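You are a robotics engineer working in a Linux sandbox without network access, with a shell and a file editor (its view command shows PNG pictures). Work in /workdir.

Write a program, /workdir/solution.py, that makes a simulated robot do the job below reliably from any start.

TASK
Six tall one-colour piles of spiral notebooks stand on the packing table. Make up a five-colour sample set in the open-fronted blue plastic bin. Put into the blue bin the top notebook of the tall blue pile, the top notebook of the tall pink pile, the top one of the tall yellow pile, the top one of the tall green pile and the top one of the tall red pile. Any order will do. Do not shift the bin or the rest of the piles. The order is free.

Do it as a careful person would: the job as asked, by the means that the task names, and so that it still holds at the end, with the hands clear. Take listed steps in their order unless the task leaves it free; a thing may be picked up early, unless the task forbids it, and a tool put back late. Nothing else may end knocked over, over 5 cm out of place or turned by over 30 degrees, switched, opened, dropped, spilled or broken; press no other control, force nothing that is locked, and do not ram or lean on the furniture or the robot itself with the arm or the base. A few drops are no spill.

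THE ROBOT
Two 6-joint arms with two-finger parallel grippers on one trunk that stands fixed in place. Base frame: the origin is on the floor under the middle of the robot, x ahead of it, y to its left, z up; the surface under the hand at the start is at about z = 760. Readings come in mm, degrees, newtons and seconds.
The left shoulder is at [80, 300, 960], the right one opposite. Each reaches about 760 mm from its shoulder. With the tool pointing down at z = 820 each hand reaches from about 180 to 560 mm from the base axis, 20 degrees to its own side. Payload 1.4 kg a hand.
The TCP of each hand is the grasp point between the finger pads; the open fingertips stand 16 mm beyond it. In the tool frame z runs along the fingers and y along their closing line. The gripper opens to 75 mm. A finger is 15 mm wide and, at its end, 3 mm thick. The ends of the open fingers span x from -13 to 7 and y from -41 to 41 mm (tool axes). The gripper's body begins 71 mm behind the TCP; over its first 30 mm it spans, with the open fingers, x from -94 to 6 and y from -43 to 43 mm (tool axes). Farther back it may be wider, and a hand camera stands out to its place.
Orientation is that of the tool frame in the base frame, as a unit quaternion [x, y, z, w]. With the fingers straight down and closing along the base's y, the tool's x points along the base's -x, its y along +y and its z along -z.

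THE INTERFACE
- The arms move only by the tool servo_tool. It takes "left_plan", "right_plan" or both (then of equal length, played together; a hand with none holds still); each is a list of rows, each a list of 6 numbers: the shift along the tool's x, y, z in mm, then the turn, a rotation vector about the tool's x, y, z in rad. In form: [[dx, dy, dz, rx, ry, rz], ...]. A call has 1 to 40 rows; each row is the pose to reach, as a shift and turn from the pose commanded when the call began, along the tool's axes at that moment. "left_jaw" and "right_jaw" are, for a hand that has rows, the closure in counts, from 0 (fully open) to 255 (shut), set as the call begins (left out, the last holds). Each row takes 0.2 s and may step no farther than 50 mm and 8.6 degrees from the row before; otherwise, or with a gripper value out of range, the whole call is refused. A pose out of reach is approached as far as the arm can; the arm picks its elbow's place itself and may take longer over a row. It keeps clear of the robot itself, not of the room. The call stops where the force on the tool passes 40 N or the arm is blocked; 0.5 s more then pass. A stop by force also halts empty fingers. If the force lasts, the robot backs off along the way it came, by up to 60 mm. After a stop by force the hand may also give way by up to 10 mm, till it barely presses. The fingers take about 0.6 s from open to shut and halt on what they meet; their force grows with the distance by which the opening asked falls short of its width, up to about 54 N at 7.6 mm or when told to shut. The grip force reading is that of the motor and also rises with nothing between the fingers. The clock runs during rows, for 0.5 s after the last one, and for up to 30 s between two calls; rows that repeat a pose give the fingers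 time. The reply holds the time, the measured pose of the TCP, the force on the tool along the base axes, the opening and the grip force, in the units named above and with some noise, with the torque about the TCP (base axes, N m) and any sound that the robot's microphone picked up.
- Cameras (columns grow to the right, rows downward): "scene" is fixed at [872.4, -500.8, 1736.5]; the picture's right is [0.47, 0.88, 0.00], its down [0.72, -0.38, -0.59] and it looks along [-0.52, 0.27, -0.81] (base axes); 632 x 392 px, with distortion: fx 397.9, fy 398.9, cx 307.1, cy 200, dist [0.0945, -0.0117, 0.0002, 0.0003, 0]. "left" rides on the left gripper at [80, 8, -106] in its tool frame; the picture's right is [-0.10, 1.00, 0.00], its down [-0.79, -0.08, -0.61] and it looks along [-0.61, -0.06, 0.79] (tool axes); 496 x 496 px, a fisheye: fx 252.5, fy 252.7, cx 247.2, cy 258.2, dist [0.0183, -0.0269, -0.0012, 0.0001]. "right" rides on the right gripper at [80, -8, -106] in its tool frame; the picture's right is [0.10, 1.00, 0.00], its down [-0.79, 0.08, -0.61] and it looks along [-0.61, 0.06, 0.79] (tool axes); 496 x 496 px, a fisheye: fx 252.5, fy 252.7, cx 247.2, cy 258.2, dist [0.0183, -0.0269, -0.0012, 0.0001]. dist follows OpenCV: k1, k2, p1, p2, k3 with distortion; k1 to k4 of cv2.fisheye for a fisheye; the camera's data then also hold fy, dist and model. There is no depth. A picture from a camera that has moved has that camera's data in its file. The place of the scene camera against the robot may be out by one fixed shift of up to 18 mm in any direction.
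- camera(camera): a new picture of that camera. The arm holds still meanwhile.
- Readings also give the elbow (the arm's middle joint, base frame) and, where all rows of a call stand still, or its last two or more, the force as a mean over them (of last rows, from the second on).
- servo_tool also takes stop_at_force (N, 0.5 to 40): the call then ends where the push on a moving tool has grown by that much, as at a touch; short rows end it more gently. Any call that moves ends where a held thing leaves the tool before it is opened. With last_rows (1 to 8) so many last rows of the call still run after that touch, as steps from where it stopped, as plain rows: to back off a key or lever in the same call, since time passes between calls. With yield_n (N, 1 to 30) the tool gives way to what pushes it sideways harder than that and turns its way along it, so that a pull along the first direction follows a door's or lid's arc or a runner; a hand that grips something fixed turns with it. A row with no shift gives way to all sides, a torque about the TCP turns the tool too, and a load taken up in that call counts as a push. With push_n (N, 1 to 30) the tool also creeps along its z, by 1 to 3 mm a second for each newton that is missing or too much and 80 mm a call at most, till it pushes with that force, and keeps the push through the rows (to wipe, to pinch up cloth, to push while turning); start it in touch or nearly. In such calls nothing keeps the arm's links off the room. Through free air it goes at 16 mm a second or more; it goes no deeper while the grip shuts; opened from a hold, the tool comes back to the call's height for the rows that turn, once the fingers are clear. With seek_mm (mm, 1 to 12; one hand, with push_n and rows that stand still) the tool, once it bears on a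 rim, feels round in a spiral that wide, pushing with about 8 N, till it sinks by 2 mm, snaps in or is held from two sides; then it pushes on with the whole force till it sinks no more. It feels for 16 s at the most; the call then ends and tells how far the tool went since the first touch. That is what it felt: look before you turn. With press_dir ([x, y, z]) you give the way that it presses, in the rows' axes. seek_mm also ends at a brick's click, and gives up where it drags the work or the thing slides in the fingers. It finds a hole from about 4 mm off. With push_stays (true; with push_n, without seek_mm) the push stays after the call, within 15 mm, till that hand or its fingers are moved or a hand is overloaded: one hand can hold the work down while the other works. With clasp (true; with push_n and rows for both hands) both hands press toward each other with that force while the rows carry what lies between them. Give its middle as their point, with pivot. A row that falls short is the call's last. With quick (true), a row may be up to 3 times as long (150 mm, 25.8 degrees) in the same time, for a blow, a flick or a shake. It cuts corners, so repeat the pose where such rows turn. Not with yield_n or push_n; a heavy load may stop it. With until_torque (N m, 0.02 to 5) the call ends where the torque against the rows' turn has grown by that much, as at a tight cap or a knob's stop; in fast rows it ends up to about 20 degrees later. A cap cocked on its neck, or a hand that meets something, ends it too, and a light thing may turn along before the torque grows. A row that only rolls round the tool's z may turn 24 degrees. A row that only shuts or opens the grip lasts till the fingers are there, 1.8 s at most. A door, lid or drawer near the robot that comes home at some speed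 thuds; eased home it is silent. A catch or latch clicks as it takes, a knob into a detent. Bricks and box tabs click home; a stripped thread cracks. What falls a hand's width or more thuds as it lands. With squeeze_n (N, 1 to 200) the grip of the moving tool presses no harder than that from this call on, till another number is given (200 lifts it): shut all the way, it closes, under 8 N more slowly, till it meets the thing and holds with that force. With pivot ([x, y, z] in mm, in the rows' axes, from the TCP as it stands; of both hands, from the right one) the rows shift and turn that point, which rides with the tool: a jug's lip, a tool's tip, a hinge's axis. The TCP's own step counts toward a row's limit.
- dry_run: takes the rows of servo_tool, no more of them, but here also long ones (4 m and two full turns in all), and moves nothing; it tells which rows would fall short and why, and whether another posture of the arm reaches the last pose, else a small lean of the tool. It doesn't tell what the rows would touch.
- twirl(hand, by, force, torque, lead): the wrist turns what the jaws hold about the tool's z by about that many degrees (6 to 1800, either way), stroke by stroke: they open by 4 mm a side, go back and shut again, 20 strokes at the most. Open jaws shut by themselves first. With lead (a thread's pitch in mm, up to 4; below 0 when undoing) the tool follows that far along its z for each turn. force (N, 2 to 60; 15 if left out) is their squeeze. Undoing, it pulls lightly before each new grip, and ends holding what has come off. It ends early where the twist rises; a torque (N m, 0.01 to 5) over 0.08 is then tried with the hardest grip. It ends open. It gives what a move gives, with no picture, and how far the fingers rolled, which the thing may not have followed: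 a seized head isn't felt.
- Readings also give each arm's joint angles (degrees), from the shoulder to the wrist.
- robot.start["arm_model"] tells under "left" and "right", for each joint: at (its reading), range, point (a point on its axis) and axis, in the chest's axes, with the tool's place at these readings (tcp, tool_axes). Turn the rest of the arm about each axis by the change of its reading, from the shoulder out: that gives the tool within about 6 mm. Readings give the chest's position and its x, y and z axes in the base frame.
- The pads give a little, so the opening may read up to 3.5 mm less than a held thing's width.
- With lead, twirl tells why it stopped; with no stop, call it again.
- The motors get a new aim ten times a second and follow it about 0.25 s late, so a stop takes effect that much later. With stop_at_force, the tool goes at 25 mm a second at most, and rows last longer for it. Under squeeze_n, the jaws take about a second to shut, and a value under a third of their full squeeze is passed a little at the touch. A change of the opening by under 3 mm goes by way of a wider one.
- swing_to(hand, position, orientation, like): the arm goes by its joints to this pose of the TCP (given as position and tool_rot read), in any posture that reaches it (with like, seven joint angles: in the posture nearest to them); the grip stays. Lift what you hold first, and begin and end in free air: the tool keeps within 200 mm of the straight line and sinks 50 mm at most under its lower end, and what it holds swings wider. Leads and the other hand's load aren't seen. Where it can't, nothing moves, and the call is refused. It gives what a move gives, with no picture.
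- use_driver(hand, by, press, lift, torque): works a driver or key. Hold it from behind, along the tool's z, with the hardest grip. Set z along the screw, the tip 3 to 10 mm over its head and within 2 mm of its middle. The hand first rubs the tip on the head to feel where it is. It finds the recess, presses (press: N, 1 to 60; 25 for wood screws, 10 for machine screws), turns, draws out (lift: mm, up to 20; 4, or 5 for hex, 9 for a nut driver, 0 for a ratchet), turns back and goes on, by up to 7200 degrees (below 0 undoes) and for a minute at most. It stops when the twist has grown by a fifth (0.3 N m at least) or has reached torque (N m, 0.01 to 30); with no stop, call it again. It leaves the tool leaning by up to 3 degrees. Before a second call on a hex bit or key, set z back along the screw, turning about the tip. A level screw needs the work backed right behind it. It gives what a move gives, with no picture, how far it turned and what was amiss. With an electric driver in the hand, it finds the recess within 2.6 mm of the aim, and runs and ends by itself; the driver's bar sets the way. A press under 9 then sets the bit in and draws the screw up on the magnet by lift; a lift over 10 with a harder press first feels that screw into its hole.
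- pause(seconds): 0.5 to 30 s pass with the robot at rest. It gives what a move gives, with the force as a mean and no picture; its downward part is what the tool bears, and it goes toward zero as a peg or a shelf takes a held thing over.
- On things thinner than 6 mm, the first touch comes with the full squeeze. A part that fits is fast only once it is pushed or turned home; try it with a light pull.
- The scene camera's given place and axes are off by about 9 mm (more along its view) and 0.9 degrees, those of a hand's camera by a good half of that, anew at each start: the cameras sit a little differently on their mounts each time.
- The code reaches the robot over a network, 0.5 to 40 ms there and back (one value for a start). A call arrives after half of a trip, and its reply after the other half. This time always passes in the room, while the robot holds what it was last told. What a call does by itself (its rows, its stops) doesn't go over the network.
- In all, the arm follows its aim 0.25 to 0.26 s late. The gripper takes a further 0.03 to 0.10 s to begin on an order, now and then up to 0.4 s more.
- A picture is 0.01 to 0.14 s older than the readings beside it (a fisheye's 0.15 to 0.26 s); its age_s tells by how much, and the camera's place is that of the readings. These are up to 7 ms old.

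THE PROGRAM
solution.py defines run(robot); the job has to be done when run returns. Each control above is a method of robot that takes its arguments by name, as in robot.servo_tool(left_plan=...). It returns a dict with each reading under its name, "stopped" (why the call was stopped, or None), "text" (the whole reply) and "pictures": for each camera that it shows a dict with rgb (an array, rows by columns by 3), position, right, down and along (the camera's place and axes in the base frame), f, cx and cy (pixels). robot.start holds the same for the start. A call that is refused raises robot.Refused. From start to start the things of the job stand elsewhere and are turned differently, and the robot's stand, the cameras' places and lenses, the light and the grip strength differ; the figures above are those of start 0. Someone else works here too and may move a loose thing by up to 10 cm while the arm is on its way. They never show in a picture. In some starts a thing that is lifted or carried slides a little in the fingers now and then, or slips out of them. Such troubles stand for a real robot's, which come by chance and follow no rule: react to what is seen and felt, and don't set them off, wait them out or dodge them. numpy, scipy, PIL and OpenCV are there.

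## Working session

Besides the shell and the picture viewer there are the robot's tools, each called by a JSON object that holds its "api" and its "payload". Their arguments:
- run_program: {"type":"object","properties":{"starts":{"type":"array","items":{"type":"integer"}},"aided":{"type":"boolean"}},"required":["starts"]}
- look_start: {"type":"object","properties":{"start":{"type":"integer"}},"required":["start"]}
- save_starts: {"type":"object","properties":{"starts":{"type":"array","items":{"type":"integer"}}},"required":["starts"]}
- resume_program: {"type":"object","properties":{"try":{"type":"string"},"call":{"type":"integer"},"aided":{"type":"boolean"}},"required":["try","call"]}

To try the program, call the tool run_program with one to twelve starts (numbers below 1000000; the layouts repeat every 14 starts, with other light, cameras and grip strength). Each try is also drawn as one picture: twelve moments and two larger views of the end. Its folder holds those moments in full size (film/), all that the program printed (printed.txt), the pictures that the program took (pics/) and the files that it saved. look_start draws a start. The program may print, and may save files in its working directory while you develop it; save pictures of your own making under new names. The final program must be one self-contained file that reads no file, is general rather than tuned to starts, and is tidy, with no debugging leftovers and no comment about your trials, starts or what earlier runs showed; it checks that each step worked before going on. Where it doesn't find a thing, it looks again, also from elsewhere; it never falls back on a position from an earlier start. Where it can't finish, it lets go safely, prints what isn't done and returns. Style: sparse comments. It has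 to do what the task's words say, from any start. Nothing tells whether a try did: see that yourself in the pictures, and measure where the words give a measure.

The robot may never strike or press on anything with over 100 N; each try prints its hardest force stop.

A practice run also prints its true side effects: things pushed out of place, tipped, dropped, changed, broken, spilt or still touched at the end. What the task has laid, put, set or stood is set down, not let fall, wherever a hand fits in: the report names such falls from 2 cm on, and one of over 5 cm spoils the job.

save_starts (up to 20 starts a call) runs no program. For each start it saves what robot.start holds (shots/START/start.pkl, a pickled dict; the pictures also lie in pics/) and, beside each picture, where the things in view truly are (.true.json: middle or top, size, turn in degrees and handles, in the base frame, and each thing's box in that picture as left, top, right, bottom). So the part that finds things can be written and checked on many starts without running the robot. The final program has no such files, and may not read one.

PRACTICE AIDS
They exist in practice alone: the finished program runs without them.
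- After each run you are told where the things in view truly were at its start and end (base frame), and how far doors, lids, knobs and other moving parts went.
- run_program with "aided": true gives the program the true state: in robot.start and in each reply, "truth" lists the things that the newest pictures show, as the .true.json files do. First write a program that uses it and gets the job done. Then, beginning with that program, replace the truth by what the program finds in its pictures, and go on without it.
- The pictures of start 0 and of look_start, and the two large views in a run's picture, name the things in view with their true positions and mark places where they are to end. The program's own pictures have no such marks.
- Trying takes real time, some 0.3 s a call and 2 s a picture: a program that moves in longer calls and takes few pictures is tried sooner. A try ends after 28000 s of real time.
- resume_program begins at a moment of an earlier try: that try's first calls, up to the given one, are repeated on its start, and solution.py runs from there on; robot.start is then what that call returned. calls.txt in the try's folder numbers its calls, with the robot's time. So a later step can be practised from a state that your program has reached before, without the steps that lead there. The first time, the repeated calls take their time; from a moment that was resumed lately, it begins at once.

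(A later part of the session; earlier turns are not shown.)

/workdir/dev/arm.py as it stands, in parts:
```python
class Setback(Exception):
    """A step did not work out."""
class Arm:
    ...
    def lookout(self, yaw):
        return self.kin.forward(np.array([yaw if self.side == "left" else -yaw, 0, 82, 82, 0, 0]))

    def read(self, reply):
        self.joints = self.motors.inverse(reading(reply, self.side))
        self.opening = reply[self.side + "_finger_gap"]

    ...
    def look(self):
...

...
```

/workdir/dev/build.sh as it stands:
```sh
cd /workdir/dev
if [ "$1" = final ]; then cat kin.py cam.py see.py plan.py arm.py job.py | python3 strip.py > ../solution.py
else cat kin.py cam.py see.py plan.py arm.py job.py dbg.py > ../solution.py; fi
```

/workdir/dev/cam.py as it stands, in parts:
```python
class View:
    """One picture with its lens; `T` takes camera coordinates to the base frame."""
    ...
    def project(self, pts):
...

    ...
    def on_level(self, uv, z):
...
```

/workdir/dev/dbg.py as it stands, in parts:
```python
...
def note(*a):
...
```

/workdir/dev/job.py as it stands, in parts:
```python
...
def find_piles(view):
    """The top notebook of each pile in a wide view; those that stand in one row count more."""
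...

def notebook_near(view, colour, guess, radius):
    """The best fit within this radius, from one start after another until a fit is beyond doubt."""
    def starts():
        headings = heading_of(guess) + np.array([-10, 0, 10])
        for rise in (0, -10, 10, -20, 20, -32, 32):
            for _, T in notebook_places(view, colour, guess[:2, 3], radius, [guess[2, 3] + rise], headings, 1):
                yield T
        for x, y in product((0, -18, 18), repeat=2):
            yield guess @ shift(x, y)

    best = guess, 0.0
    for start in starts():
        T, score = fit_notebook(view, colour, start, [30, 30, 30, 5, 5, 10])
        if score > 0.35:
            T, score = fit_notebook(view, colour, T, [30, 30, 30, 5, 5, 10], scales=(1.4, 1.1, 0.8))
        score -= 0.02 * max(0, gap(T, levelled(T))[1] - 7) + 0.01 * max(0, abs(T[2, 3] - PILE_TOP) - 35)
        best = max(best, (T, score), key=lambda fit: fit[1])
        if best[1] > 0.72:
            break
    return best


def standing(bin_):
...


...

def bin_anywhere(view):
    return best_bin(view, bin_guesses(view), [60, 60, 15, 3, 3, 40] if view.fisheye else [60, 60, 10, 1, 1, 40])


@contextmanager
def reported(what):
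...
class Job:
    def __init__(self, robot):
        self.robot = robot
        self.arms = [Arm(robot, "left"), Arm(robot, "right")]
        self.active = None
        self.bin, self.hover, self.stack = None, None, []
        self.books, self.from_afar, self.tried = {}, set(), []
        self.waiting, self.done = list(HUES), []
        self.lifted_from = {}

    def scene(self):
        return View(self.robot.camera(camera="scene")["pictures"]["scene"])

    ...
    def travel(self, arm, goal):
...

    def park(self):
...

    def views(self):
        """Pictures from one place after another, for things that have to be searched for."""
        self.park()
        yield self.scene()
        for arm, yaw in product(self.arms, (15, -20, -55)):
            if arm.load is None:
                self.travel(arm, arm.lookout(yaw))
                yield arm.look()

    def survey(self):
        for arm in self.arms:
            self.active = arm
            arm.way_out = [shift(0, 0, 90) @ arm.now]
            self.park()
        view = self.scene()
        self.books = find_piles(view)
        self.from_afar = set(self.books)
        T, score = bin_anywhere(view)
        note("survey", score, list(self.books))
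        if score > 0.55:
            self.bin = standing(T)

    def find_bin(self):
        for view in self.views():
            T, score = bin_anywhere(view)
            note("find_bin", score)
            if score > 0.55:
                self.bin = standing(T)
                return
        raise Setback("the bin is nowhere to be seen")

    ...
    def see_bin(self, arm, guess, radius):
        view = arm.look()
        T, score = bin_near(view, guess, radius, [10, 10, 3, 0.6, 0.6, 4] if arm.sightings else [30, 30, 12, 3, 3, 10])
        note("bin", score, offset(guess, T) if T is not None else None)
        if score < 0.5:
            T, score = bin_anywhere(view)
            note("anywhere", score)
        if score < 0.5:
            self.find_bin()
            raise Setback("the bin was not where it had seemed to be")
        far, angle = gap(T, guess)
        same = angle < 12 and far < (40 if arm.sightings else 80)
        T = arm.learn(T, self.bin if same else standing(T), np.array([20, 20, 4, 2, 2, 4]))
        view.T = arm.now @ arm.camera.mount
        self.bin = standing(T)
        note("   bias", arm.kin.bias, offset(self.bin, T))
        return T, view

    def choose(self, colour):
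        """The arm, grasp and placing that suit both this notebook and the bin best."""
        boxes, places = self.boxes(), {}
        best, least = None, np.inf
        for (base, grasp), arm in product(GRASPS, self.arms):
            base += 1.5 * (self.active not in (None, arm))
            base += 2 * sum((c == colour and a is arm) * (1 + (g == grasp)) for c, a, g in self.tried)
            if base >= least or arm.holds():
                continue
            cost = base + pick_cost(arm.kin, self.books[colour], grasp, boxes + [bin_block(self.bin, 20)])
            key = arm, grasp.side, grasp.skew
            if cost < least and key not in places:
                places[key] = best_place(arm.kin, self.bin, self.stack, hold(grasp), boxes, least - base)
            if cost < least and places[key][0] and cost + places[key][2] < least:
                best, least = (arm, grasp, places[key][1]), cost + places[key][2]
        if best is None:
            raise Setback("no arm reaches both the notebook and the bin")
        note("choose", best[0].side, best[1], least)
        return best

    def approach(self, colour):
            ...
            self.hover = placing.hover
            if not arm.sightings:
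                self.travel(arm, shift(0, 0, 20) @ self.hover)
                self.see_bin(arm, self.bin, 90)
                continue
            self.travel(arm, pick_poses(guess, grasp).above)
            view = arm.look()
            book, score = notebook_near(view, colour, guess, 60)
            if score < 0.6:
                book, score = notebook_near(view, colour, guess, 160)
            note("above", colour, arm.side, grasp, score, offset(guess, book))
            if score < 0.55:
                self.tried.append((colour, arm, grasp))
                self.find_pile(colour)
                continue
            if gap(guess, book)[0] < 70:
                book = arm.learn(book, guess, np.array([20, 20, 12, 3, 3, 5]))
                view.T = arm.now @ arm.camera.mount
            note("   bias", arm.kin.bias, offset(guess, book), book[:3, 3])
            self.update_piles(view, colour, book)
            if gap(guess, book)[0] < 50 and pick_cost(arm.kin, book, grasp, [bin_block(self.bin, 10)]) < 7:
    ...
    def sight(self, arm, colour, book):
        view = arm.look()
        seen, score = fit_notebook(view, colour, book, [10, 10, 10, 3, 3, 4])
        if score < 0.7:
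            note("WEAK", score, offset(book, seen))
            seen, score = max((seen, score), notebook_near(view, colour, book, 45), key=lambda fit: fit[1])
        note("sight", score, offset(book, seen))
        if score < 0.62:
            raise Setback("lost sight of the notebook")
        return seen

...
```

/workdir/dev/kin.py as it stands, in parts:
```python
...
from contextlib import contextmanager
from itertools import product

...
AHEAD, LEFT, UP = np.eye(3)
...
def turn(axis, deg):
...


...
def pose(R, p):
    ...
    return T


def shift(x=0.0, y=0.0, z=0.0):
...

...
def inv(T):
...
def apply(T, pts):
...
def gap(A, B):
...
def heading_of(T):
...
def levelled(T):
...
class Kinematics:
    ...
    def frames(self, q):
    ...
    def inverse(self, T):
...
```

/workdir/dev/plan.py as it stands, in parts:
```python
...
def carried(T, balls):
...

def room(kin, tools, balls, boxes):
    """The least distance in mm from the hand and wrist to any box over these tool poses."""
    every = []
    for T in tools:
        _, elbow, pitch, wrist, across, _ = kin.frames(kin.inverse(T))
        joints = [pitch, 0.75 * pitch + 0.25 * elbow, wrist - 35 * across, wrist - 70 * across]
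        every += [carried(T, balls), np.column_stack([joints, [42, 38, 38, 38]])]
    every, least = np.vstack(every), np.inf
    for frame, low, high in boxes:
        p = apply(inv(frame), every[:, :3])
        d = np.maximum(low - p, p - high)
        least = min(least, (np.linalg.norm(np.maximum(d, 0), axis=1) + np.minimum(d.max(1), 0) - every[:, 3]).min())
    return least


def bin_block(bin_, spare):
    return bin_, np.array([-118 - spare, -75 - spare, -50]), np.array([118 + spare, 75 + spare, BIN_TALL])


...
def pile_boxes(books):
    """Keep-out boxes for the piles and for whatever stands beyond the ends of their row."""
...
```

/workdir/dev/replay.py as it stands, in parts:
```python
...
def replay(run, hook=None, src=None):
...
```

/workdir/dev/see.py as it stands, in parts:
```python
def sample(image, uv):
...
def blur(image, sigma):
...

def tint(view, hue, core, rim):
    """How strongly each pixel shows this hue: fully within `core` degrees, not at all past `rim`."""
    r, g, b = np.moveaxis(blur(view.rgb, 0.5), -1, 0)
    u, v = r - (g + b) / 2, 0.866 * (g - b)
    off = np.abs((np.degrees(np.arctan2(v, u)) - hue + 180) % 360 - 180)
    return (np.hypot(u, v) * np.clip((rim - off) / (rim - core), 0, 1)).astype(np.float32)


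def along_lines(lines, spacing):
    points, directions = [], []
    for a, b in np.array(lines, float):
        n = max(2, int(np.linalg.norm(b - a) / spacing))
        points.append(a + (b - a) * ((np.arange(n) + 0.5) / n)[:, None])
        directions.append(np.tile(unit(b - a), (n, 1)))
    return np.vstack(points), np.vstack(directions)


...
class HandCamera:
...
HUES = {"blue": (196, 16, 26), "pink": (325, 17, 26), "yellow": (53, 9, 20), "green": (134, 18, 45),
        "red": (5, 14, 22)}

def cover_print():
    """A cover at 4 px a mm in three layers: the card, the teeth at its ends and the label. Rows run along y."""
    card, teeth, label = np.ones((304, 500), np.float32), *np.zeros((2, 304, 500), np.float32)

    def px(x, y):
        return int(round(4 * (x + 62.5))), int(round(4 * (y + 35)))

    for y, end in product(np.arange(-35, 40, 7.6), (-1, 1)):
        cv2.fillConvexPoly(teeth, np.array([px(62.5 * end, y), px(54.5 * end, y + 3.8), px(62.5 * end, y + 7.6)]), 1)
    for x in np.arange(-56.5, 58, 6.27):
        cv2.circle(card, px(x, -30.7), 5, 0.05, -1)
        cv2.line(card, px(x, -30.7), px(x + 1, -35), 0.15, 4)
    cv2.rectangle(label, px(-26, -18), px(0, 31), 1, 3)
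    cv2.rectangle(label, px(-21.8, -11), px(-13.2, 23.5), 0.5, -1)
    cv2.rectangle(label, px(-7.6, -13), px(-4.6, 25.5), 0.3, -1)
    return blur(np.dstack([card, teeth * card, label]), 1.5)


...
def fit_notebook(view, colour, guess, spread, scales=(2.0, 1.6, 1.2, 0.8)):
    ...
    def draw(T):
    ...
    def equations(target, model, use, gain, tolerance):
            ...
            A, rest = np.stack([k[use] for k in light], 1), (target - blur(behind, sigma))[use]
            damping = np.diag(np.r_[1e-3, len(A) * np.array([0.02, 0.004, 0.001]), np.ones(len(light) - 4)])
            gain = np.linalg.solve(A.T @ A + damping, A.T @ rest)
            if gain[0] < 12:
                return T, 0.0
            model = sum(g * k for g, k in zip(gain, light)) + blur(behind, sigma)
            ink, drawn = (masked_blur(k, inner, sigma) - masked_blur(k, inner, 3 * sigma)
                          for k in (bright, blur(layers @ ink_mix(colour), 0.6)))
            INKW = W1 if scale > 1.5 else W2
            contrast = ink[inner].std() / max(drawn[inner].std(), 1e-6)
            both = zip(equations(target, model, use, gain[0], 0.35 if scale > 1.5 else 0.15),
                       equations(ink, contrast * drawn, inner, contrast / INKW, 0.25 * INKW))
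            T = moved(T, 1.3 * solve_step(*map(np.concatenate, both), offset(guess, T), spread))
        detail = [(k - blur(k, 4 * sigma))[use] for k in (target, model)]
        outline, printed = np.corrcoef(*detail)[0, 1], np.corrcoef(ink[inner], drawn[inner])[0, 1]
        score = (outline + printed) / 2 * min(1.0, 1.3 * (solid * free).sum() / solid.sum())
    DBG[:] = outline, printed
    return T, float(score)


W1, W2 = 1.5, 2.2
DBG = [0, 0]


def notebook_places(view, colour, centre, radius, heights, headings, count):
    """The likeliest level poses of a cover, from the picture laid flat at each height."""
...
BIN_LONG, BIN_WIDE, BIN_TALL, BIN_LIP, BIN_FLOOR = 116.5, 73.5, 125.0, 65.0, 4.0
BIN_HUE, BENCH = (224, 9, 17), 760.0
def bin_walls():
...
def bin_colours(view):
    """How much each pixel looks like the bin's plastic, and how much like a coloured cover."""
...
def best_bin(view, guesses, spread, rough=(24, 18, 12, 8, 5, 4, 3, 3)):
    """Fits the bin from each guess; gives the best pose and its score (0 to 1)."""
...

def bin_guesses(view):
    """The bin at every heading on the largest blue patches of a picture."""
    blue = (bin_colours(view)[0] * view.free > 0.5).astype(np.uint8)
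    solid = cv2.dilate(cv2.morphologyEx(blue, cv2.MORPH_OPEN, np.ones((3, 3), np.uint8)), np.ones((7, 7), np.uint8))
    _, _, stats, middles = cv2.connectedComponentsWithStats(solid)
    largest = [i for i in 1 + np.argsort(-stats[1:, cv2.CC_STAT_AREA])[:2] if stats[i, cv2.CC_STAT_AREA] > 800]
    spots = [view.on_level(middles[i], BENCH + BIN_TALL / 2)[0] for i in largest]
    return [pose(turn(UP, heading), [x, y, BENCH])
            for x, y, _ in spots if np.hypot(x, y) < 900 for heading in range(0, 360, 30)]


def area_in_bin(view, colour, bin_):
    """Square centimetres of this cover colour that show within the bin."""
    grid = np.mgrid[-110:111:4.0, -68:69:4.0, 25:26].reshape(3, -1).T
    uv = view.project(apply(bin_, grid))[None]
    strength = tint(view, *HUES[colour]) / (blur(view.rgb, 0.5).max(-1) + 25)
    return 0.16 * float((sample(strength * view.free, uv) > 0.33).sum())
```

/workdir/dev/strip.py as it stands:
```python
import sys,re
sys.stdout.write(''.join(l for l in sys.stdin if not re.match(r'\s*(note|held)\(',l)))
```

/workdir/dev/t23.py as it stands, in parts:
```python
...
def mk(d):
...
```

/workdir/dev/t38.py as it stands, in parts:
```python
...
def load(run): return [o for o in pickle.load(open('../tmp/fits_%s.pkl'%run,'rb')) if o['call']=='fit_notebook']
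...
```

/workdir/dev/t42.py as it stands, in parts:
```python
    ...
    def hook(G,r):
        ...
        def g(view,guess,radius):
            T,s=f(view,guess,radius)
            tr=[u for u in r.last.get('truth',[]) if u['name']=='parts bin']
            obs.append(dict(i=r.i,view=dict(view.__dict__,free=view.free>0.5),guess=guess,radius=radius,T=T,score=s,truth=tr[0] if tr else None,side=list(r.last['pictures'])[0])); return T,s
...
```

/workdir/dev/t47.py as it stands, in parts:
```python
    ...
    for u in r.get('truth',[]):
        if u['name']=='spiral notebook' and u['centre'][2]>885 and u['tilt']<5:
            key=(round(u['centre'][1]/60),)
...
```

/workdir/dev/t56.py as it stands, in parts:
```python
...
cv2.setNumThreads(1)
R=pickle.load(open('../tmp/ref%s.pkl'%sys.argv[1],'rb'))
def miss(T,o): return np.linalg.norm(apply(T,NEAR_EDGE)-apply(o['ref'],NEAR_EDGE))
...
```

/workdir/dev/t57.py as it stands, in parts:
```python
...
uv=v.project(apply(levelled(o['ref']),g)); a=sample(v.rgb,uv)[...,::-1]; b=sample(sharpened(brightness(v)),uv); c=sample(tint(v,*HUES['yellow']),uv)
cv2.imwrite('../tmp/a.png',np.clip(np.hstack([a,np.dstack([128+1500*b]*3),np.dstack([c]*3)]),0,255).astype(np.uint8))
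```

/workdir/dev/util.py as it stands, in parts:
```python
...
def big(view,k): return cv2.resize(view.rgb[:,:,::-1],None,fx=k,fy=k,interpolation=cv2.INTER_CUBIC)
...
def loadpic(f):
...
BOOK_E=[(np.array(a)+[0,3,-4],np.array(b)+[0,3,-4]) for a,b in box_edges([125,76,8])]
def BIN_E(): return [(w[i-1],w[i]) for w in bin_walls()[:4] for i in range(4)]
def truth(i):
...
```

```bash
cd /workdir/dev; python3 - <<'E'
s=open('see.py').read()
s=s.replace('''            INKW = W1 if scale > 1.5 else W2
            contrast = ink[inner].std() / max(drawn[inner].std(), 1e-6)
            both = zip(equations(target, model, use, gain[0], 0.35 if scale > 1.5 else 0.15),
                       equations(ink, contrast * drawn, inner, contrast / INKW, 0.25 * INKW))
''','''            contrast = ink[inner].std() / max(drawn[inner].std(), 1e-6) + 1e-9
            tolerance, emphasis = (0.35, 1.5) if scale > 1.5 else (0.15, 2.2)
            both = zip(equations(target, model, use, gain[0], tolerance),
                       equations(ink, contrast * drawn, inner, contrast / emphasis, 0.25 * emphasis))
''').replace('''    DBG[:] = outline, printed
''','').replace('''W1, W2 = 1.5, 2.2
DBG = [0, 0]


''','').replace("    return T, float(score)\n\n\ndef notebook_places","    return T, float(np.nan_to_num(score))\n\n\ndef notebook_places")
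open('see.py','w').write(s)
s=open('job.py').read()
s=s.replace('''            if score < 0.6:
                book, score = notebook_near(view, colour, guess, 160)''','''            if score < 0.62:
                book, score = notebook_near(view, colour, guess, 160)''').replace('''            if score < 0.55:
                self.tried.append''','''            if score < 0.62:
                self.tried.append''').replace('''        if score < 0.7:
            note("WEAK"''','''        if score < 0.74:
            note("WEAK"''').replace('''        if score < 0.62:
            raise Setback("lost sight''','''        if score < 0.65:
            raise Setback("lost sight''')
open('job.py','w').write(s)
E
cat > t60.py <<'E'
__name__='x'; exec(open('t23.py').read())
cv2.setNumThreads(1)
R=pickle.load(open('../tmp/ref%s.pkl'%sys.argv[1],'rb')); C=list(HUES)
for o in [o for o in R if o['call']=='notebook_near' and o['rs']>0.65][::5]:
    v=mk(o['view']); line='%s %s:'%(o['run'],o['colour'])
    for c in C:
        if c==o['colour']: continue
        T,s=notebook_near(v,c,levelled(o['ref']),250); p=apply(inv(o['ref']),T[:3,3])
        line+='  %+d %.2f [%d %d %d]'%(C.index(c)-C.index(o['colour']),s,*p)
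    print(line,flush=True)
E
(python3 t60.py 0 > ../tmp/o0.txt & python3 t60.py 1 > ../tmp/o1.txt; wait); cat ../tmp/o0.txt ../tmp/o1.txt
```

```text
013_start101 blue:  +1 0.70 [-4 93 11]  +2 0.71 [-15 192 10]  +3 0.00 [0 0 0]  +4 0.00 [0 0 0]
013_start104 blue:  +1 0.78 [4 104 2]  +2 0.11 [27 -80 -11]  +3 0.00 [0 0 0]  +4 0.20 [-90 -168 23]
013_start104 red:  -4 0.28 [282 -142 -74]  -3 0.67 [2 -1 -1]  -2 0.46 [14 -221 -34]  -1 0.78 [27 -114 -20]
013_start106 yellow:  -2 0.84 [27 -228 3]  -1 0.87 [28 -113 1]  +1 0.77 [1 120 12]  +2 0.14 [0 -25 14]
013_start108 yellow:  -2 0.19 [-40 -188 59]  -1 0.81 [34 -109 -4]  +1 0.83 [-2 122 16]  +2 0.86 [0 231 24]
013_start111 blue:  +1 0.75 [-2 94 7]  +2 0.67 [-11 193 3]  +3 0.00 [0 0 0]  +4 0.00 [0 0 0]
013_start111 red:  -4 0.43 [152 -144 -34]  -3 0.64 [1 1 -1]  -2 0.00 [0 0 0]  -1 0.82 [17 -110 -21]
013_start113 red:  -4 0.00 [0 0 0]  -3 0.00 [0 0 0]  -2 0.12 [192 -222 -57]  -1 0.79 [19 -109 -23]
018_start115 green:  -3 0.41 [183 1 -27]  -2 0.85 [28 -233 -31]  -1 0.35 [15 -113 -30]  +1 0.77 [9 108 10]
018_start118 yellow:  -2 0.79 [20 -220 7]  -1 0.49 [23 -107 6]  +1 0.77 [2 121 14]  +2 0.00 [0 0 0]
018_start120 yellow:  -2 0.86 [24 -229 4]  -1 0.74 [24 -110 3]  +1 0.76 [3 120 9]  +2 0.00 [0 0 0]
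018_start125 yellow:  -2 0.46 [143 14 -4]  -1 0.85 [35 -109 -7]  +1 0.83 [-3 122 16]  +2 0.86 [1 237 22]
018_start127 pink:  -1 0.60 [18 -108 -10]  +1 0.82 [-5 114 -8]  +2 0.00 [0 0 0]  +3 0.00 [0 0 0]
013_start103 blue:  +1 0.79 [1 99 5]  +2 0.70 [-8 197 4]  +3 0.00 [0 0 0]  +4 0.00 [0 0 0]
013_start105 blue:  +1 0.79 [5 105 2]  +2 0.22 [99 78 27]  +3 0.00 [0 0 0]  +4 0.00 [0 0 0]
013_start107 blue:  +1 0.80 [9 102 -2]  +2 0.83 [4 218 -12]  +3 0.00 [0 0 0]  +4 0.04 [3 -6 28]
013_start107 red:  -4 0.00 [0 0 0]  -3 0.85 [53 127 17]  -2 0.00 [0 0 0]  -1 0.77 [21 -108 -26]
013_start110 red:  -4 0.00 [0 0 0]  -3 0.62 [2 2 -2]  -2 0.00 [0 0 0]  -1 0.77 [23 -109 -23]
013_start112 yellow:  -2 0.84 [16 -219 10]  -1 0.80 [34 -110 -3]  +1 0.84 [-1 122 18]  +2 0.54 [4 235 24]
013_start114 yellow:  -2 0.39 [200 20 -30]  -1 0.84 [33 -110 -1]  +1 0.84 [-2 122 16]  +2 0.88 [2 235 21]
018_start117 pink:  -1 0.85 [23 -112 -12]  +1 0.80 [-3 113 -12]  +2 0.00 [0 0 0]  +3 0.00 [0 0 0]
018_start119 pink:  -1 0.87 [20 -108 -13]  +1 0.80 [-6 115 -5]  +2 0.00 [0 0 0]  +3 0.00 [0 0 0]
018_start119 yellow:  -2 0.44 [248 66 -54]  -1 0.87 [27 -110 3]  +1 0.81 [27 120 0]  +2 0.64 [152 262 -49]
018_start121 green:  -3 0.42 [110 -49 -11]  -2 0.00 [0 0 0]  -1 0.52 [19 -114 -35]  +1 0.84 [2 108 18]
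018_start124 green:  -3 0.00 [0 0 0]  -2 0.89 [20 -229 -29]  -1 0.60 [18 -118 -35]  +1 0.85 [0 106 18]
018_start126 green:  -3 0.58 [270 -59 -73]  -2 0.85 [22 -228 -31]  -1 0.60 [17 -118 -34]  +1 0.84 [2 107 18]
018_start128 green:  -3 0.00 [0 0 0]  -2 0.00 [0 0 0]  -1 0.66 [19 -119 -35]  +1 0.85 [3 108 17]
```

```bash
cd /workdir/dev; cat > t61.py <<'E'
__name__='x'; exec(open('t23.py').read())
from replay import replay
J=[]
def hook(G,r):
    init=G['Job'].__init__
    def i2(s,rb): init(s,rb); J.append(s)
    G['Job'].__init__=i2
    sb=G['Job'].see_bin
    def s2(s,arm,guess,radius):
        T,v=sb(s,arm,guess,radius); print('see_bin',arm.side,guess[:3,3],heading_of(guess),T[:3,3],heading_of(T)); return T,v
    G['Job'].see_bin=s2
G,L=replay('018_start122',hook)
j=J[0]; print(j.bin[:3,3],heading_of(j.bin)); print({c:(T[:3,3],heading_of(T)) for c,T in j.books.items()})
print([(u['name'],u['centre'],u['yaw']) for u in L[0][1]['truth'] if u['name'] in('spiral notebook','parts bin')][:7])
print([k for k,r in L])
ims=[]
for k,r in L[1:]:
    if k=='look':
        v=View(list(r['pictures'].values())[0]); im=big(v,1); draw(im,v,j.bin,BIN_E(),(0,0,255),1)
        for T in j.books.values(): draw(im,v,T,BOOK_E,(0,0,0),1)
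        ims.append(np.pad(im,[(0,496-im.shape[0]),(0,0),(0,0)]))
cv2.imwrite('../tmp/a.png',np.hstack(ims))
E
python3 t61.py | grep -v "no arm"; cat ../runs/018_start122/calls.txt | cut -c1-100
```

```text
Not seen in the bin: blue, pink, yellow, green, red
[942.4  75.9 760. ] -119.0984540139424
{'blue': (array([ 419.1, -556.6,  912. ]), np.float64(-40.0)), 'pink': (array([ 508.6, -504.4,  912. ]), np.float64(-40.0)), 'yellow': (array([ 572.5, -428.2,  912. ]), np.float64(-50.0)), 'green': (array([ 669.5, -333.8,  912. ]), np.float64(-50.0)), 'red': (array([ 744.8, -242.4,  912. ]), np.float64(-40.0))}
[('spiral notebook', [417.0, -523.0, 906.0], 45.0), ('parts bin', [344.0, -140.0, 822.0], 109.0), ('spiral notebook', [494.0, -454.0, 906.0], 45.0), ('spiral notebook', [570.0, -370.0, 896.0], 45.0), ('spiral notebook', [736.0, -210.0, 924.0], 45.0), ('spiral notebook', [654.0, -284.0, 916.0], 45.0), ('spiral notebook', [432.0, -547.0, 895.0], 55.0)]
['start', 'move', 'move', 'move', 'move', 'look', 'look', 'move', 'look', 'move']
1 2.7 s servo_tool
2 5.6 s servo_tool
3 7.8 s servo_tool
4 10.9 s servo_tool
5 11.0 s camera
6 14.5 s camera
7 17.0 s servo_tool
8 17.0 s camera
9 25.4 s servo_tool
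```

View /workdir/tmp/a.png

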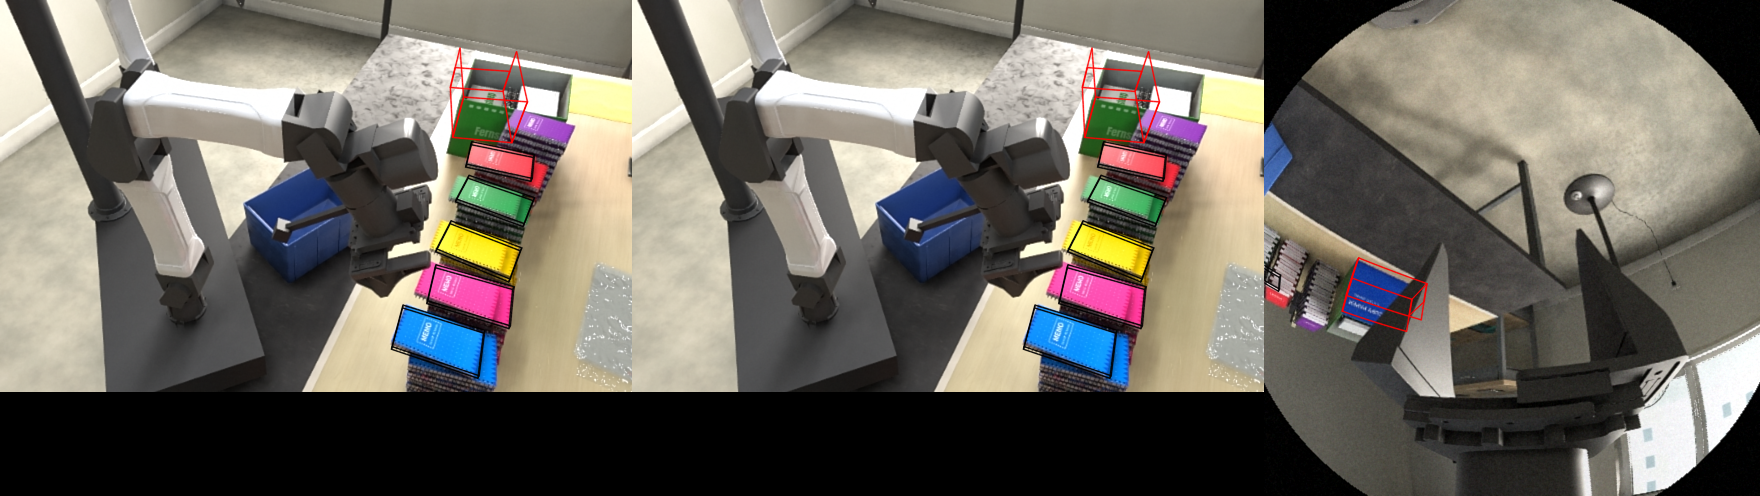

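```bash
cd /workdir/dev; python3 - <<'E'
s=open('see.py').read()
a=s.index('def bin_guesses'); b=s.index('def area_in_bin')
s=s[:a]+'''def blue_spots(view):
    """Where on the bench the largest blue patches of a picture would stand."""
    blue = (bin_colours(view)[0] * view.free > 0.5).astype(np.uint8)
    solid = cv2.dilate(cv2.morphologyEx(blue, cv2.MORPH_OPEN, np.ones((3, 3), np.uint8)), np.ones((7, 7), np.uint8))
    _, _, stats, middles = cv2.connectedComponentsWithStats(solid)
    largest = [i for i in 1 + np.argsort(-stats[1:, cv2.CC_STAT_AREA])[:3] if stats[i, cv2.CC_STAT_AREA] > 800]
    return [view.on_level(middles[i], BENCH + BIN_TALL / 2)[0] * [1, 1, 0] + BENCH * UP for i in largest]


'''+s[b:]
s=s.replace('''    return T, float(np.nan_to_num(score))
''','''    purity = np.median((tint(view, hue, core, rim) / (tint(view, 0, 180, 181) + 1))[window][inner])
    DBG[:] = [purity]
    return T, float(np.nan_to_num(score)) * (purity > 0.35)


DBG = [0]
''')
open('see.py','w').write(s)
s=open('plan.py').read()
a=s.index('def room('); b=s.index('def bin_block')
s=s[:a]+'''def clearance(balls, boxes):
    """The least distance in mm from any ball (x, y, z, radius) to any box."""
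    least = np.inf
    for frame, low, high in boxes:
        p = apply(inv(frame), balls[:, :3])
        d = np.maximum(low - p, p - high)
        least = min(least, (np.linalg.norm(np.maximum(d, 0), axis=1) + np.minimum(d.max(1), 0) - balls[:, 3]).min())
    return least


def room(kin, tools, balls, boxes):
    """The clearance of the hand and wrist over these tool poses."""
    every = []
    for T in tools:
        _, elbow, pitch, wrist, across, _ = kin.frames(kin.inverse(T))
        joints = [pitch, 0.75 * pitch + 0.25 * elbow, wrist - 35 * across, wrist - 70 * across]
        every += [carried(T, balls), np.column_stack([joints, [42, 38, 38, 38]])]
    return clearance(np.vstack(every), boxes)


'''+s[b:]
open('plan.py','w').write(s)
s=open('job.py').read()
a=s.index('def bin_anywhere'); b=s.index('@contextmanager')
s=s[:a]+'''def bin_anywhere(view, books):
    """The best bin that stands within reach and clear of the piles; blue things among them don't count."""
    def possible(point, spare):
        within = np.hypot(point[0] - 80, abs(point[1]) - 300) < 720 + spare
        return within and (not books or clearance(np.r_[point, 0][None], pile_boxes(books.values())) > -spare)

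    spread = [60, 60, 15, 3, 3, 40] if view.fisheye else [60, 60, 10, 1, 1, 40]
    fits = [best_bin(view, [pose(turn(UP, heading), spot) for heading in range(0, 360, 30)], spread)
            for spot in blue_spots(view) if possible(spot, 80)]
    return max([(T, score) for T, score in fits if score and possible(T[:3, 3], 0)],
               key=lambda fit: fit[1], default=(None, 0.0))


'''+s[b:]
s=s.replace('bin_anywhere(view)\n','bin_anywhere(view, self.books)\n')
a=s.index('    def views(self):'); b=s.index('    def survey')
s=s[:a]+'''    def views(self, hands_only):
        """Pictures from one place after another; the hands go on from where their last search ended."""
        if not hands_only:
            self.park()
            yield self.scene()
        for arm, yaw in islice(self.lookouts, 6):
            if arm.load is None:
                self.travel(arm, arm.lookout(yaw))
                yield arm.look()

'''+s[b:]
s=s.replace('''        self.lifted_from = {}
''','''        self.lifted_from = {}
        self.lookouts = cycle(product(self.arms, (15, -20, -55)))
''')
s=s.replace('''    def find_bin(self):
        for view in self.views():
''','''    def find_bin(self, hands_only=False):
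        for view in self.views(hands_only):
''').replace('''                self.bin = standing(T)
                return
        raise Setback("the bin is nowhere''','''                self.bin = standing(T)
                return view
        raise Setback("the bin is nowhere''').replace('''        for view in self.views():
            found''','''        for view in self.views(hands_only=False):
            found''')
s=s.replace('''        if best is None:
            raise Setback("no arm''','''        if best is None:
            found = find_piles(self.find_bin(hands_only=True))
            self.books |= {c: found[c] for c in self.from_afar & found.keys()}
            raise Setback("no arm''')
open('job.py','w').write(s)
s=open('kin.py').read()
s=s.replace('from itertools import product','from itertools import cycle, islice, product')
open('kin.py','w').write(s)
E
cat > t62.py <<'E'
__name__='x'; exec(open('t23.py').read())
cv2.setNumThreads(1); np.set_printoptions(precision=2)
R=pickle.load(open('../tmp/ref%s.pkl'%sys.argv[1],'rb')); C=list(HUES)
g=np.mgrid[10:50:4.0,-20:35:4.0,0:1].reshape(3,-1).T
H={c:[] for c in C+['purple']}
for o in R:
    if o['rs']<0.65: continue
    v=mk(o['view'])
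    for c,T in [(o['colour'],o['ref'])]+([('purple',o['ref']@shift(45,127,17))] if o['colour']=='red' and o['call']=='notebook_near' else []):
        uv=v.project(apply(T,g))[None]; f=sample(v.free,uv)[0]>0.9
        if f.sum()<20: continue
        r,gg,b=np.median(sample(v.rgb,uv)[0][f],0); H[c].append((np.degrees(np.arctan2(0.866*(gg-b),r-(gg+b)/2))+30)%360-30)
for c in H: print(c,HUES.get(c),np.percentile(H[c],[0,5,50,95,100]))
E
(python3 t62.py 0 > ../tmp/o0.txt & python3 t62.py 1 > ../tmp/o1.txt; wait); cat ../tmp/o0.txt ../tmp/o1.txt
```

```text
blue (196, 16, 26) [196.89 201.14 205.51 211.67 212.58]
pink (325, 17, 26) [-28.61 -28.34 322.26 327.67 329.54]
yellow (53, 9, 20) [50.43 50.76 57.05 60.5  60.99]
green (134, 18, 45) [122.46 125.89 138.14 143.24 144.61]
red (5, 14, 22) [-5.24 -4.99 -3.29 -0.56  2.6 ]
purple None [276.7  276.88 287.51 291.93 292.49]
blue (196, 16, 26) [196.87 199.59 205.86 212.38 213.16]
pink (325, 17, 26) [-29.87 -28.46 -23.2  328.81 329.56]
yellow (53, 9, 20) [50.03 50.43 57.32 63.43 64.34]
green (134, 18, 45) [127.8  129.67 137.66 141.9  143.65]
red (5, 14, 22) [-5.25 -4.97 -3.2   0.    1.  ]
purple None [274.44 279.1  287.41 301.65 301.74]
```

```bash
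cd /workdir/dev; python3 - <<'E'
s=open('see.py').read()
a=s.index('    purity = np.median'); b=s.index('def notebook_places')
s=s[:a]+'''    return T, float(np.nan_to_num(score)) if colour_name(view.rgb[window][inner]) == colour else 0.0


'''+s[b:]
a=s.index('def tint('); b=s.index('def along_lines')
s=s[:a]+'''def off_hue(rgb, hue):
    """The degrees by which colours miss this hue, and their strength."""
    r, g, b = np.moveaxis(rgb, -1, 0)
    u, v = r - (g + b) / 2, 0.866 * (g - b)
    return np.abs((np.degrees(np.arctan2(v, u)) - hue + 180) % 360 - 180), np.hypot(u, v)


def tint(view, hue, core, rim):
    """How strongly each pixel shows this hue: fully within `core` degrees, not at all past `rim`."""
    off, strength = off_hue(blur(view.rgb, 0.5), hue)
    return (strength * np.clip((rim - off) / (rim - core), 0, 1)).astype(np.float32)


'''+s[b:]
s=s.replace('''def cover_print():''','''def colour_name(pixels):
    hues = {colour: hue for colour, (hue, _, _) in HUES.items()} | {"purple": 295}
    return min(hues, key=lambda colour: off_hue(np.median(pixels, 0), hues[colour])[0])


def cover_print():''')
open('see.py','w').write(s)
E
cat > t63.py <<'E'
# bin search on all wide pictures of runs
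__name__='x'; exec(open('t23.py').read())
cv2.setNumThreads(1)
for d in sorted(glob.glob('../runs/01[38]_*'))[int(sys.argv[1])::2]:
    L=pickle.load(open(d+'/log.pkl','rb')); line=d[-12:]
    b=[u for u in L[0][1]['truth'] if u['name']=='parts bin'][0]; TB=pose(turn(UP,b['yaw']+90),b['centre'][:2]+[760])
    looks=[r['pictures'] for k,r in L if k=='look']
    v=View(looks[0]['scene']); books=find_piles(v); line+=' piles %d'%len(books)
    for v in [v]+([View(looks[2]['left'])] if '122' in d else []):
        T,s=bin_anywhere(v,books); line+=' %.2f %s'%(s,None if T is None else np.round(gap(T,TB)))
    print(line,flush=True)
E
(python3 t63.py 0 > ../tmp/o0.txt & python3 t63.py 1 > ../tmp/o1.txt; wait); cat ../tmp/o0.txt ../tmp/o1.txt;  (python3 t56.py 0 > ../tmp/o0.txt & python3 t56.py 1 > ../tmp/o1.txt; wait); cat ../tmp/o0.txt ../tmp/o1.txt
```

```text
013_start101 piles 5 0.71 [22.  2.]
013_start104 piles 5 0.81 [39.  2.]
013_start106 piles 5 0.89 [16.  2.]
013_start108 piles 5 0.92 [15.  1.]
013_start111 piles 5 0.90 [13.  3.]
013_start113 piles 5 0.93 [22.  1.]
018_start115 piles 5 0.80 [16.  1.]
018_start118 piles 5 0.85 [29.  2.]
018_start120 piles 5 0.91 [23.  2.]
018_start122 piles 5 0.55 [38.  2.] 0.19 [53. 46.]
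018_start125 piles 5 0.89 [6. 4.]
018_start127 piles 5 0.93 [20.  4.]
013_start103 piles 5 0.92 [8. 1.]
013_start105 piles 5 0.94 [14.  2.]
013_start107 piles 4 0.94 [24.  1.]
013_start110 piles 5 0.94 [26.  2.]
013_start112 piles 5 0.91 [17.  1.]
013_start114 piles 5 0.96 [30.  2.]
018_start117 piles 5 0.80 [40.  1.]
018_start119 piles 5 0.52 [354.  81.]
018_start121 piles 5 0.92 [26.  1.]
018_start124 piles 5 0.94 [19.  0.]
018_start126 piles 5 0.94 [35.  2.]
018_start128 piles 5 0.85 [18.  3.]
013_start108 9 blue miss 5.4 score 0.80 ref 0.70 912.0 902.0 906.0
018_start118 125 red miss 7.0 score 0.82 ref 0.66 912.0 926.0 931.0
65 [[0.2 0.8]
 [0.8 0.8]
 [3.2 0.9]] 56.41030025482178
018_start119 141 yellow miss 10.0 score 0.51 ref 0.53 851.0 901.0 901.0
69 [[0.2 0.8]
 [0.7 0.8]
 [2.4 0.9]] 80.53657650947571
```

```bash
cd /workdir/dev; cat > t64.py <<'E'
__name__='x'; exec(open('t23.py').read())
L=pickle.load(open('../runs/018_start119/log.pkl','rb'))
looks=[r['pictures'] for k,r in L if k=='look']
v=View(looks[0]['scene']); books=find_piles(v); T,s=bin_anywhere(v,books); print(T[:3,3],s,gap(T,standing(T)),clearance(np.r_[T[:3,3],0][None],pile_boxes(books.values())),blue_spots(v))
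im=big(v,2); draw(im,v,T,BIN_E(),(0,0,255),2); cv2.imwrite('../tmp/a.png',im)
E
python3 t64.py
```

```text
[536.9 706.4 758.6] 0.5211340041109949 (np.float64(1.388005847237505), np.float64(1.0668301224763157)) 33.053166515072235 [array([607.8, 676.4, 760. ]), array([375.6, 336.9, 760. ]), array([529.1, 408.2, 760. ])]
```

View /workdir/tmp/a.png

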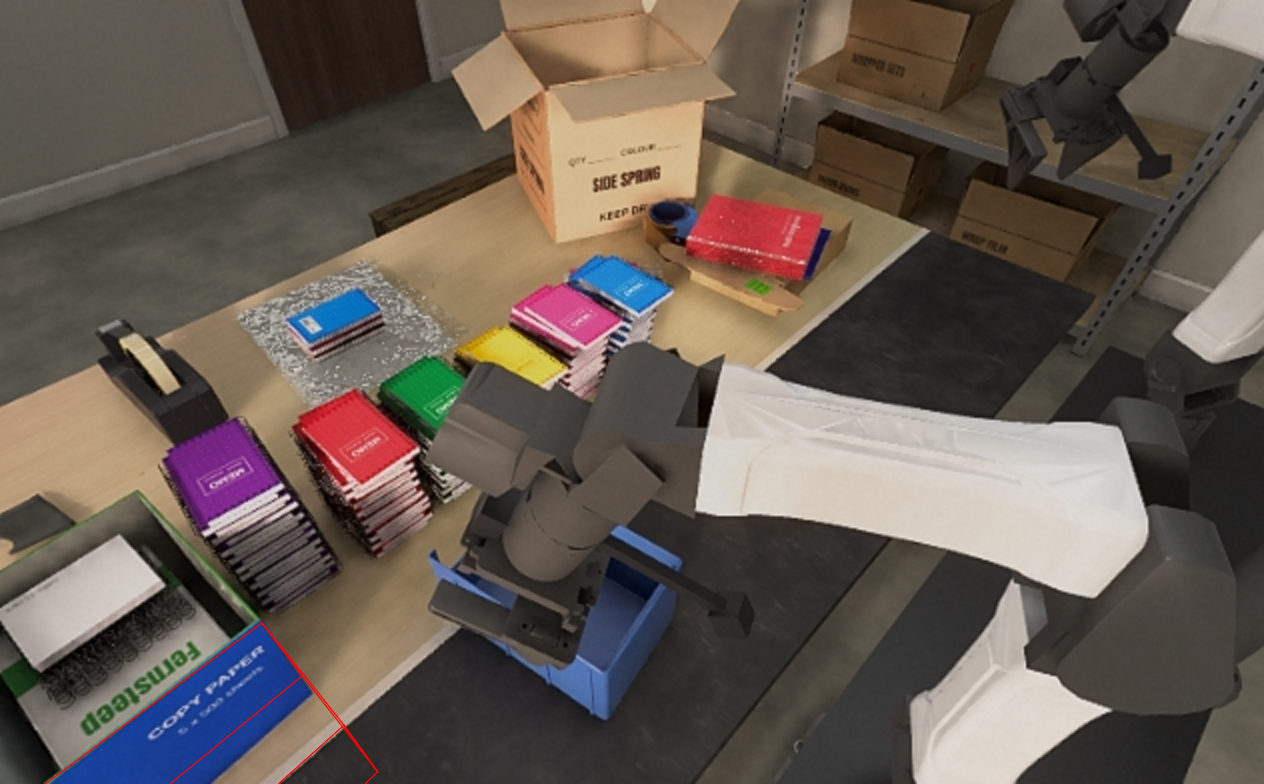

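```bash
cd /workdir/dev; cat > t65.py <<'E'
__name__='x'; exec(open('t23.py').read())
import os
for i in range(15,56):
    if not os.path.exists(f'../shots/{i}/pics/000_scene.true.json'): continue
    B,T=truth(i); v=View(loadpic(f'../shots/{i}/pics/000_scene'))
    uv=v.project(apply(T,bin_walls().reshape(-1,3))); inside=(sample(v.free,uv[None])>0.5).mean()
    C=list(HUES)
    if i<30 or inside<1: print(i,i%14,T[:2,3],apply(inv(B['yellow']),T[:3,3])[:2],'clear %.0f'%clearance(np.r_[T[:3,3],0][None],pile_boxes(B.values())),'4: %.0f %.0f'%tuple(clearance(np.r_[T[:3,3],0][None],pile_boxes([B[c] for c in cs])) for cs in (C[1:],C[:-1])),'reach %.0f'%np.hypot(T[0,3]-80,abs(T[1,3])-300),inside)
E
python3 t65.py
```

```text
15 1 [ 321. -118.] [-394. -160.] clear 332 4: 272 332 reach 302 1.0
16 2 [492. -18.] [-354.3  244. ] clear 259 4: 259 198 reach 499 1.0
17 3 [399.  61.] [-316.  -81.] clear 256 4: 256 256 reach 399 1.0
19 5 [434. 160.] [-331.  -32.] clear 268 4: 268 268 reach 381 1.0
20 6 [418. 184.] [-297.   42.] clear 234 4: 234 234 reach 357 1.0
21 7 [457. 362.] [-258.  170.] clear 194 4: 194 163 reach 382 1.0
22 8 [390.  99.] [-325.  -43.] clear 262 4: 262 262 reach 369 1.0
23 9 [392.  56.] [-323.  -36.] clear 260 4: 260 260 reach 396 1.0
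24 10 [ 344. -140.] [-322.4    2.8] clear 260 4: 260 260 reach 309 1.0
26 12 [ 374. -140.] [-341. -182.] clear 278 4: 216 278 reach 335 1.0
27 13 [530. -47.] [-357.1  200.1] clear 290 4: 290 218 reach 516 1.0
28 0 [425.   8.] [-369.8  164.8] clear 306 4: 306 247 reach 452 1.0
29 1 [ 321. -118.] [-394. -160.] clear 332 4: 272 332 reach 302 1.0
```

```bash
cd /workdir/dev; python3 - <<'E'
s=open('job.py').read()
a=s.index('def bin_anywhere'); b=s.index('@contextmanager')
s=s[:a]+'''def bin_anywhere(view, books):
    """The best bin in a wide view; blue things out of reach, among the piles or half out of sight don't count."""
    def possible(point, spare):
        within = np.hypot(point[0] - 80, abs(point[1]) - 300) < 720 + spare
        return within and (not books or clearance(np.r_[point, 70][None], pile_boxes(books.values())) > -spare)

    def in_sight(T):
        return sample(view.free, view.project(apply(T, bin_walls()))).mean() > 0.5

    spread = [60, 60, 15, 3, 3, 40] if view.fisheye else [60, 60, 10, 1, 1, 40]
    fits = [best_bin(view, [pose(turn(UP, heading), spot) for heading in range(0, 360, 30)], spread)
            for spot in blue_spots(view) if possible(spot, 80)]
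    return max([(T, score) for T, score in fits if score and possible(T[:3, 3], 0) and in_sight(T)],
               key=lambda fit: fit[1], default=(None, 0.0))


'''+s[b:]
s=s.replace('''            self.find_bin()
            raise Setback("the bin was not''','''            self.find_bin(hands_only=not arm.sightings)
            raise Setback("the bin was not''')
open('job.py','w').write(s)
E
(python3 t63.py 0 > ../tmp/o0.txt & python3 t63.py 1 > ../tmp/o1.txt; wait); cat ../tmp/o0.txt ../tmp/o1.txt | grep -E "119|122|101"; grep -h -E "again|SETBACK|true away" ../runs/018_start115/notes.txt ../runs/018_start127/notes.txt; sh build.sh
```

```text
013_start101 piles 5 0.71 [22.  2.]
018_start122 piles 5 0.55 [38.  2.] 0.00 None
018_start119 piles 5 0.20 [75. 89.]
  true away [671.0, -79.0, 987.0] 26 [954.0, 1021.0] [-24.6  -5.3  77.5]
SETBACK blue the right arm stopped in row 6 (right hand): the held thing left the tool; the commanded pose is now the measured one
  true away [684.0, 30.0, 995.0] 23 [965.0, 1026.0] [-5.8  6.9 81. ]
SETBACK yellow the left arm stopped in row 8 (left hand): the held thing left the tool; the commanded pose is now the measured one
again -3.60 1.62
  true away [668.0, 136.0, 988.0] 27 [952.0, 1024.0] [-26.8  -5.7  76.1]
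  true away [435.0, 24.0, 790.0] 13 [775.0, 806.0] [-230.8 -300.   -50.2]
  true away [668.0, 269.0, 1002.0] 24 [968.0, 1036.0] [-2.6  6.7 64.2]
  true away [676.0, 371.0, 1013.0] 24 [982.0, 1045.0] [-8.8  5.9 65.8]
  true away [675.0, -179.0, 994.0] 25 [961.0, 1026.0] [-29.8  -0.5  65.6]
  true away [679.0, -72.0, 995.0] 24 [962.0, 1028.0] [-27.1  -2.   68.9]
SETBACK yellow the right arm stopped in row 8 (right hand): the held thing left the tool; the commanded pose is now the measured one
again 3.19 -1.17
  true away [670.0, 34.0, 979.0] 20 [950.0, 1007.0] [-27.4  -3.7  72.7]
  true away [673.0, 170.0, 1003.0] 24 [970.0, 1036.0] [-17.6  -9.1  68.2]
  true away [675.0, 273.0, 1015.0] 24 [983.0, 1046.0] [-19.8  -9.1  67.3]
  true away [315.0, -165.0, 793.0] 19 [763.0, 823.0] [ 415.6  350.7 -159.8]
```

```bash
cd /workdir; sed -n 1,75p runs/018_start115/notes.txt | cut -c1-170; cat runs/018_start115/printed.txt
```

```text
  true bin ([399.0, 61.0, 822.0], -113.0)
survey 0.80 ['blue', 'pink', 'yellow', 'green', 'red']
choose right (-1, 25, 0) 6.40
bin 0.95 [-16.7  32.9   5.6   5.9   2.   -1.9]
   bias [-0.2  0.4  1.   2.   1.7 -2.2] [ 0.   0.  -0.3  0.8  0.2 -0. ]
choose right (-1, 25, 0) 6.40
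above blue right (-1, 25, 0) 0.74 [-9.4 -4.1  1.6 -2.5 -2.4 -2.4]
   bias [-0.2  0.5  0.7  2.6  1.3 -1.4] [-10.3  -1.4   0.2  -1.8  -2.   -2.4] [702.2 -86.9 912.2]
sight 0.87 [-1.4  3.1 -6.5  2.5  1.8  1.3]
before [ 1.7  0.3  0.  -0.4 -0.1 -0. ]
sight 0.83 [ 3.  -2.6  0.4  0.5 -0.3 -0.6]
edge [ 0.5 -0.9 -0.5  0.5  0.5 -0. ]
sight 0.81 [-0.1  1.  -0.1 -0.4  0.2  0.1]
under [-0.1  0.9  0.1] [ 1.2 -0.5  0.5  0.  -0.   0. ]
gap 7.90
  true away [671.0, -79.0, 987.0] 26 [954.0, 1021.0] [-24.6  -5.3  77.5]
(1, 8, 58, 1) 2
bin 0.95 [-3.5 -0.9 -0.7  0.3 -0.5 -0.6]
   bias [-0.3  0.5  0.6  2.7  1.2 -1.6] [ 0.   0.  -0.4  0.2 -0.4  0. ]
(1, 8, 58, 1) 2
!! 48.50 heard thud
!! STOP 48.50 stopped in row 6 (right hand): the held thing left the tool; the commanded pose is now the measured one
SETBACK blue the right arm stopped in row 6 (right hand): the held thing left the tool; the commanded pose is now the measured one
bin 0.94 [ 0.   0.1 -1.3  0.4  0.  -0.3]
   bias [-0.3  0.5  0.5  2.8  1.2 -1.7] [ 0.   0.  -0.9  0.3 -0.   0. ]
area 80.64
choose left (1, 25, 0) 5.02
bin 0.90 [12.2  4.9  4.5  0.3 -0.3  2.3]
   bias [-0.6  0.   0.6  0.1  0.6  0.3] [ 0.   0.   0.2  0.2  0.5 -0. ]
choose left (1, 25, 0) 3.89
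above pink left (1, 25, 0) 0.80 [ 8.3  7.  -3.4  0.2 -1.1  1.1]
   bias [-1.1 -0.3  0.8  0.2  0.5  0.2] [ 4.8  1.9 -2.6  0.2 -1.1  0.7] [712.   17.5 909.4]
sight 0.88 [-1.2 -2.4 -0.1 -1.   1.  -0.6]
before [ 0.2  1.6 -1.6 -0.5  0.2 -0.2]
sight 0.87 [ 1.4 -1.  -0.9 -0.2  0.   0.1]
edge [-0.5 -1.7  0.  -0.3  0.6  0.2]
sight 0.87 [-0.3 -1.3  0.5 -0.   0.3 -0.4]
under [-0.3 -0.8  0.8] [-0.3  1.5 -0.5  0.1 -0.1  0.1]
gap 7.70
  true away [684.0, 30.0, 995.0] 23 [965.0, 1026.0] [-5.8  6.9 81. ]
(1, 0, 58, 1) 3
bin 0.92 [-2.1 -3.8  1.3  0.5 -0.  -0.1]
   bias [-1.  -0.2  0.8  0.1  0.7  0.2] [ 0.   0.   0.8  0.4 -0.   0. ]
(1, 0, 58, 1) 3
bin 0.91 [ 0.2  0.3 -1.5  0.5  0.   0.7]
   bias [-0.9 -0.3  0.9  0.1  0.9  0.3] [ 0.   0.  -0.5  0.7  0.  -0. ]
deepest [ 4.2 -4.6  2.8] 764.00
  true down [466.0, 47.0, 820.0] 55 [762.0, 878.0] [-9.7  7.5 73.4]
laid [ 0.   1.8 -0.7 -0.1 -0.2  0.2]
bin 0.87 [-0.3 -0.   0.6  0.1 -0.1 -0.6]
   bias [-0.9 -0.3  0.9  0.   0.9  0.2] [ 0.   0.   0.5  0.1 -0.1  0. ]
area 86.40
choose left (1, 30, 0) 4.00
above yellow left (1, 30, 0) 0.81 [  4.4  13.2 -14.    2.7  -0.6   0.8]
   bias [-1.2 -0.6  1.2 -0.1  0.8 -0.1] [  2.8  10.1 -13.1   2.5  -0.7   0.7] [707.3 130.1 898.9]
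sight 0.91 [-1.  -2.1 -0.3 -0.9  1.1 -1.1]
before [-1.4  1.3 -1.6 -0.2  0.3 -0.1]
sight 0.89 [ 1.1 -0.9  0.1 -0.1 -0.3  0.1]
edge [ 1.3 -0.3 -0.8 -0.7  0.5 -0.1]
sight 0.87 [ 1.  -1.7 -0.8 -0.   0.1 -0.2]
under [ 1.  -1.5 -0.8] [-0.5 -0.6 -0.3  0.1  0.1 -0.1]
gap 7.80
!! STOP 122.10 stopped in row 8 (left hand): the held thing left the tool; the commanded pose is now the measured one
SETBACK yellow the left arm stopped in row 8 (left hand): the held thing left the tool; the commanded pose is now the measured one
choose left (-1, 30, 0) 7.12
above yellow left (-1, 30, 0) 0.81 [-4.1 -0.2  2.   1.4 -1.8  4.5]
   bias [-1.1 -0.5  1.   0.   1.  -0.1] [-3.9 -0.7  1.6  1.3 -1.7  4.4] [703.4 129.3 900.5]
sight 0.90 [-0.6 -2.2 -1.1 -0.1 -0.2  0.1]
before [ 0.2  0.7 -1.  -0.5  0.1  0.2]
sight 0.88 [ 1.4  2.5  0.1 -0.1 -0.2 -0.2]
edge [-1.9 -1.4  0.   0.2  0.1 -0.3]
again -3.60 1.62
sight 0.83 [-0.8 -1.9  0.5 -0.1  0.3  0.3]
under [-0.9 -2.2  0.8] [-0.6  0.2 -0.3 -0.1 -0.   0.1]
gap 7.70
blue: the right arm stopped in row 6 (right hand): the held thing left the tool; the commanded pose is now the measured one
yellow: the left arm stopped in row 8 (left hand): the held thing left the tool; the commanded pose is now the measured one
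All five notebooks lie in the bin.
```

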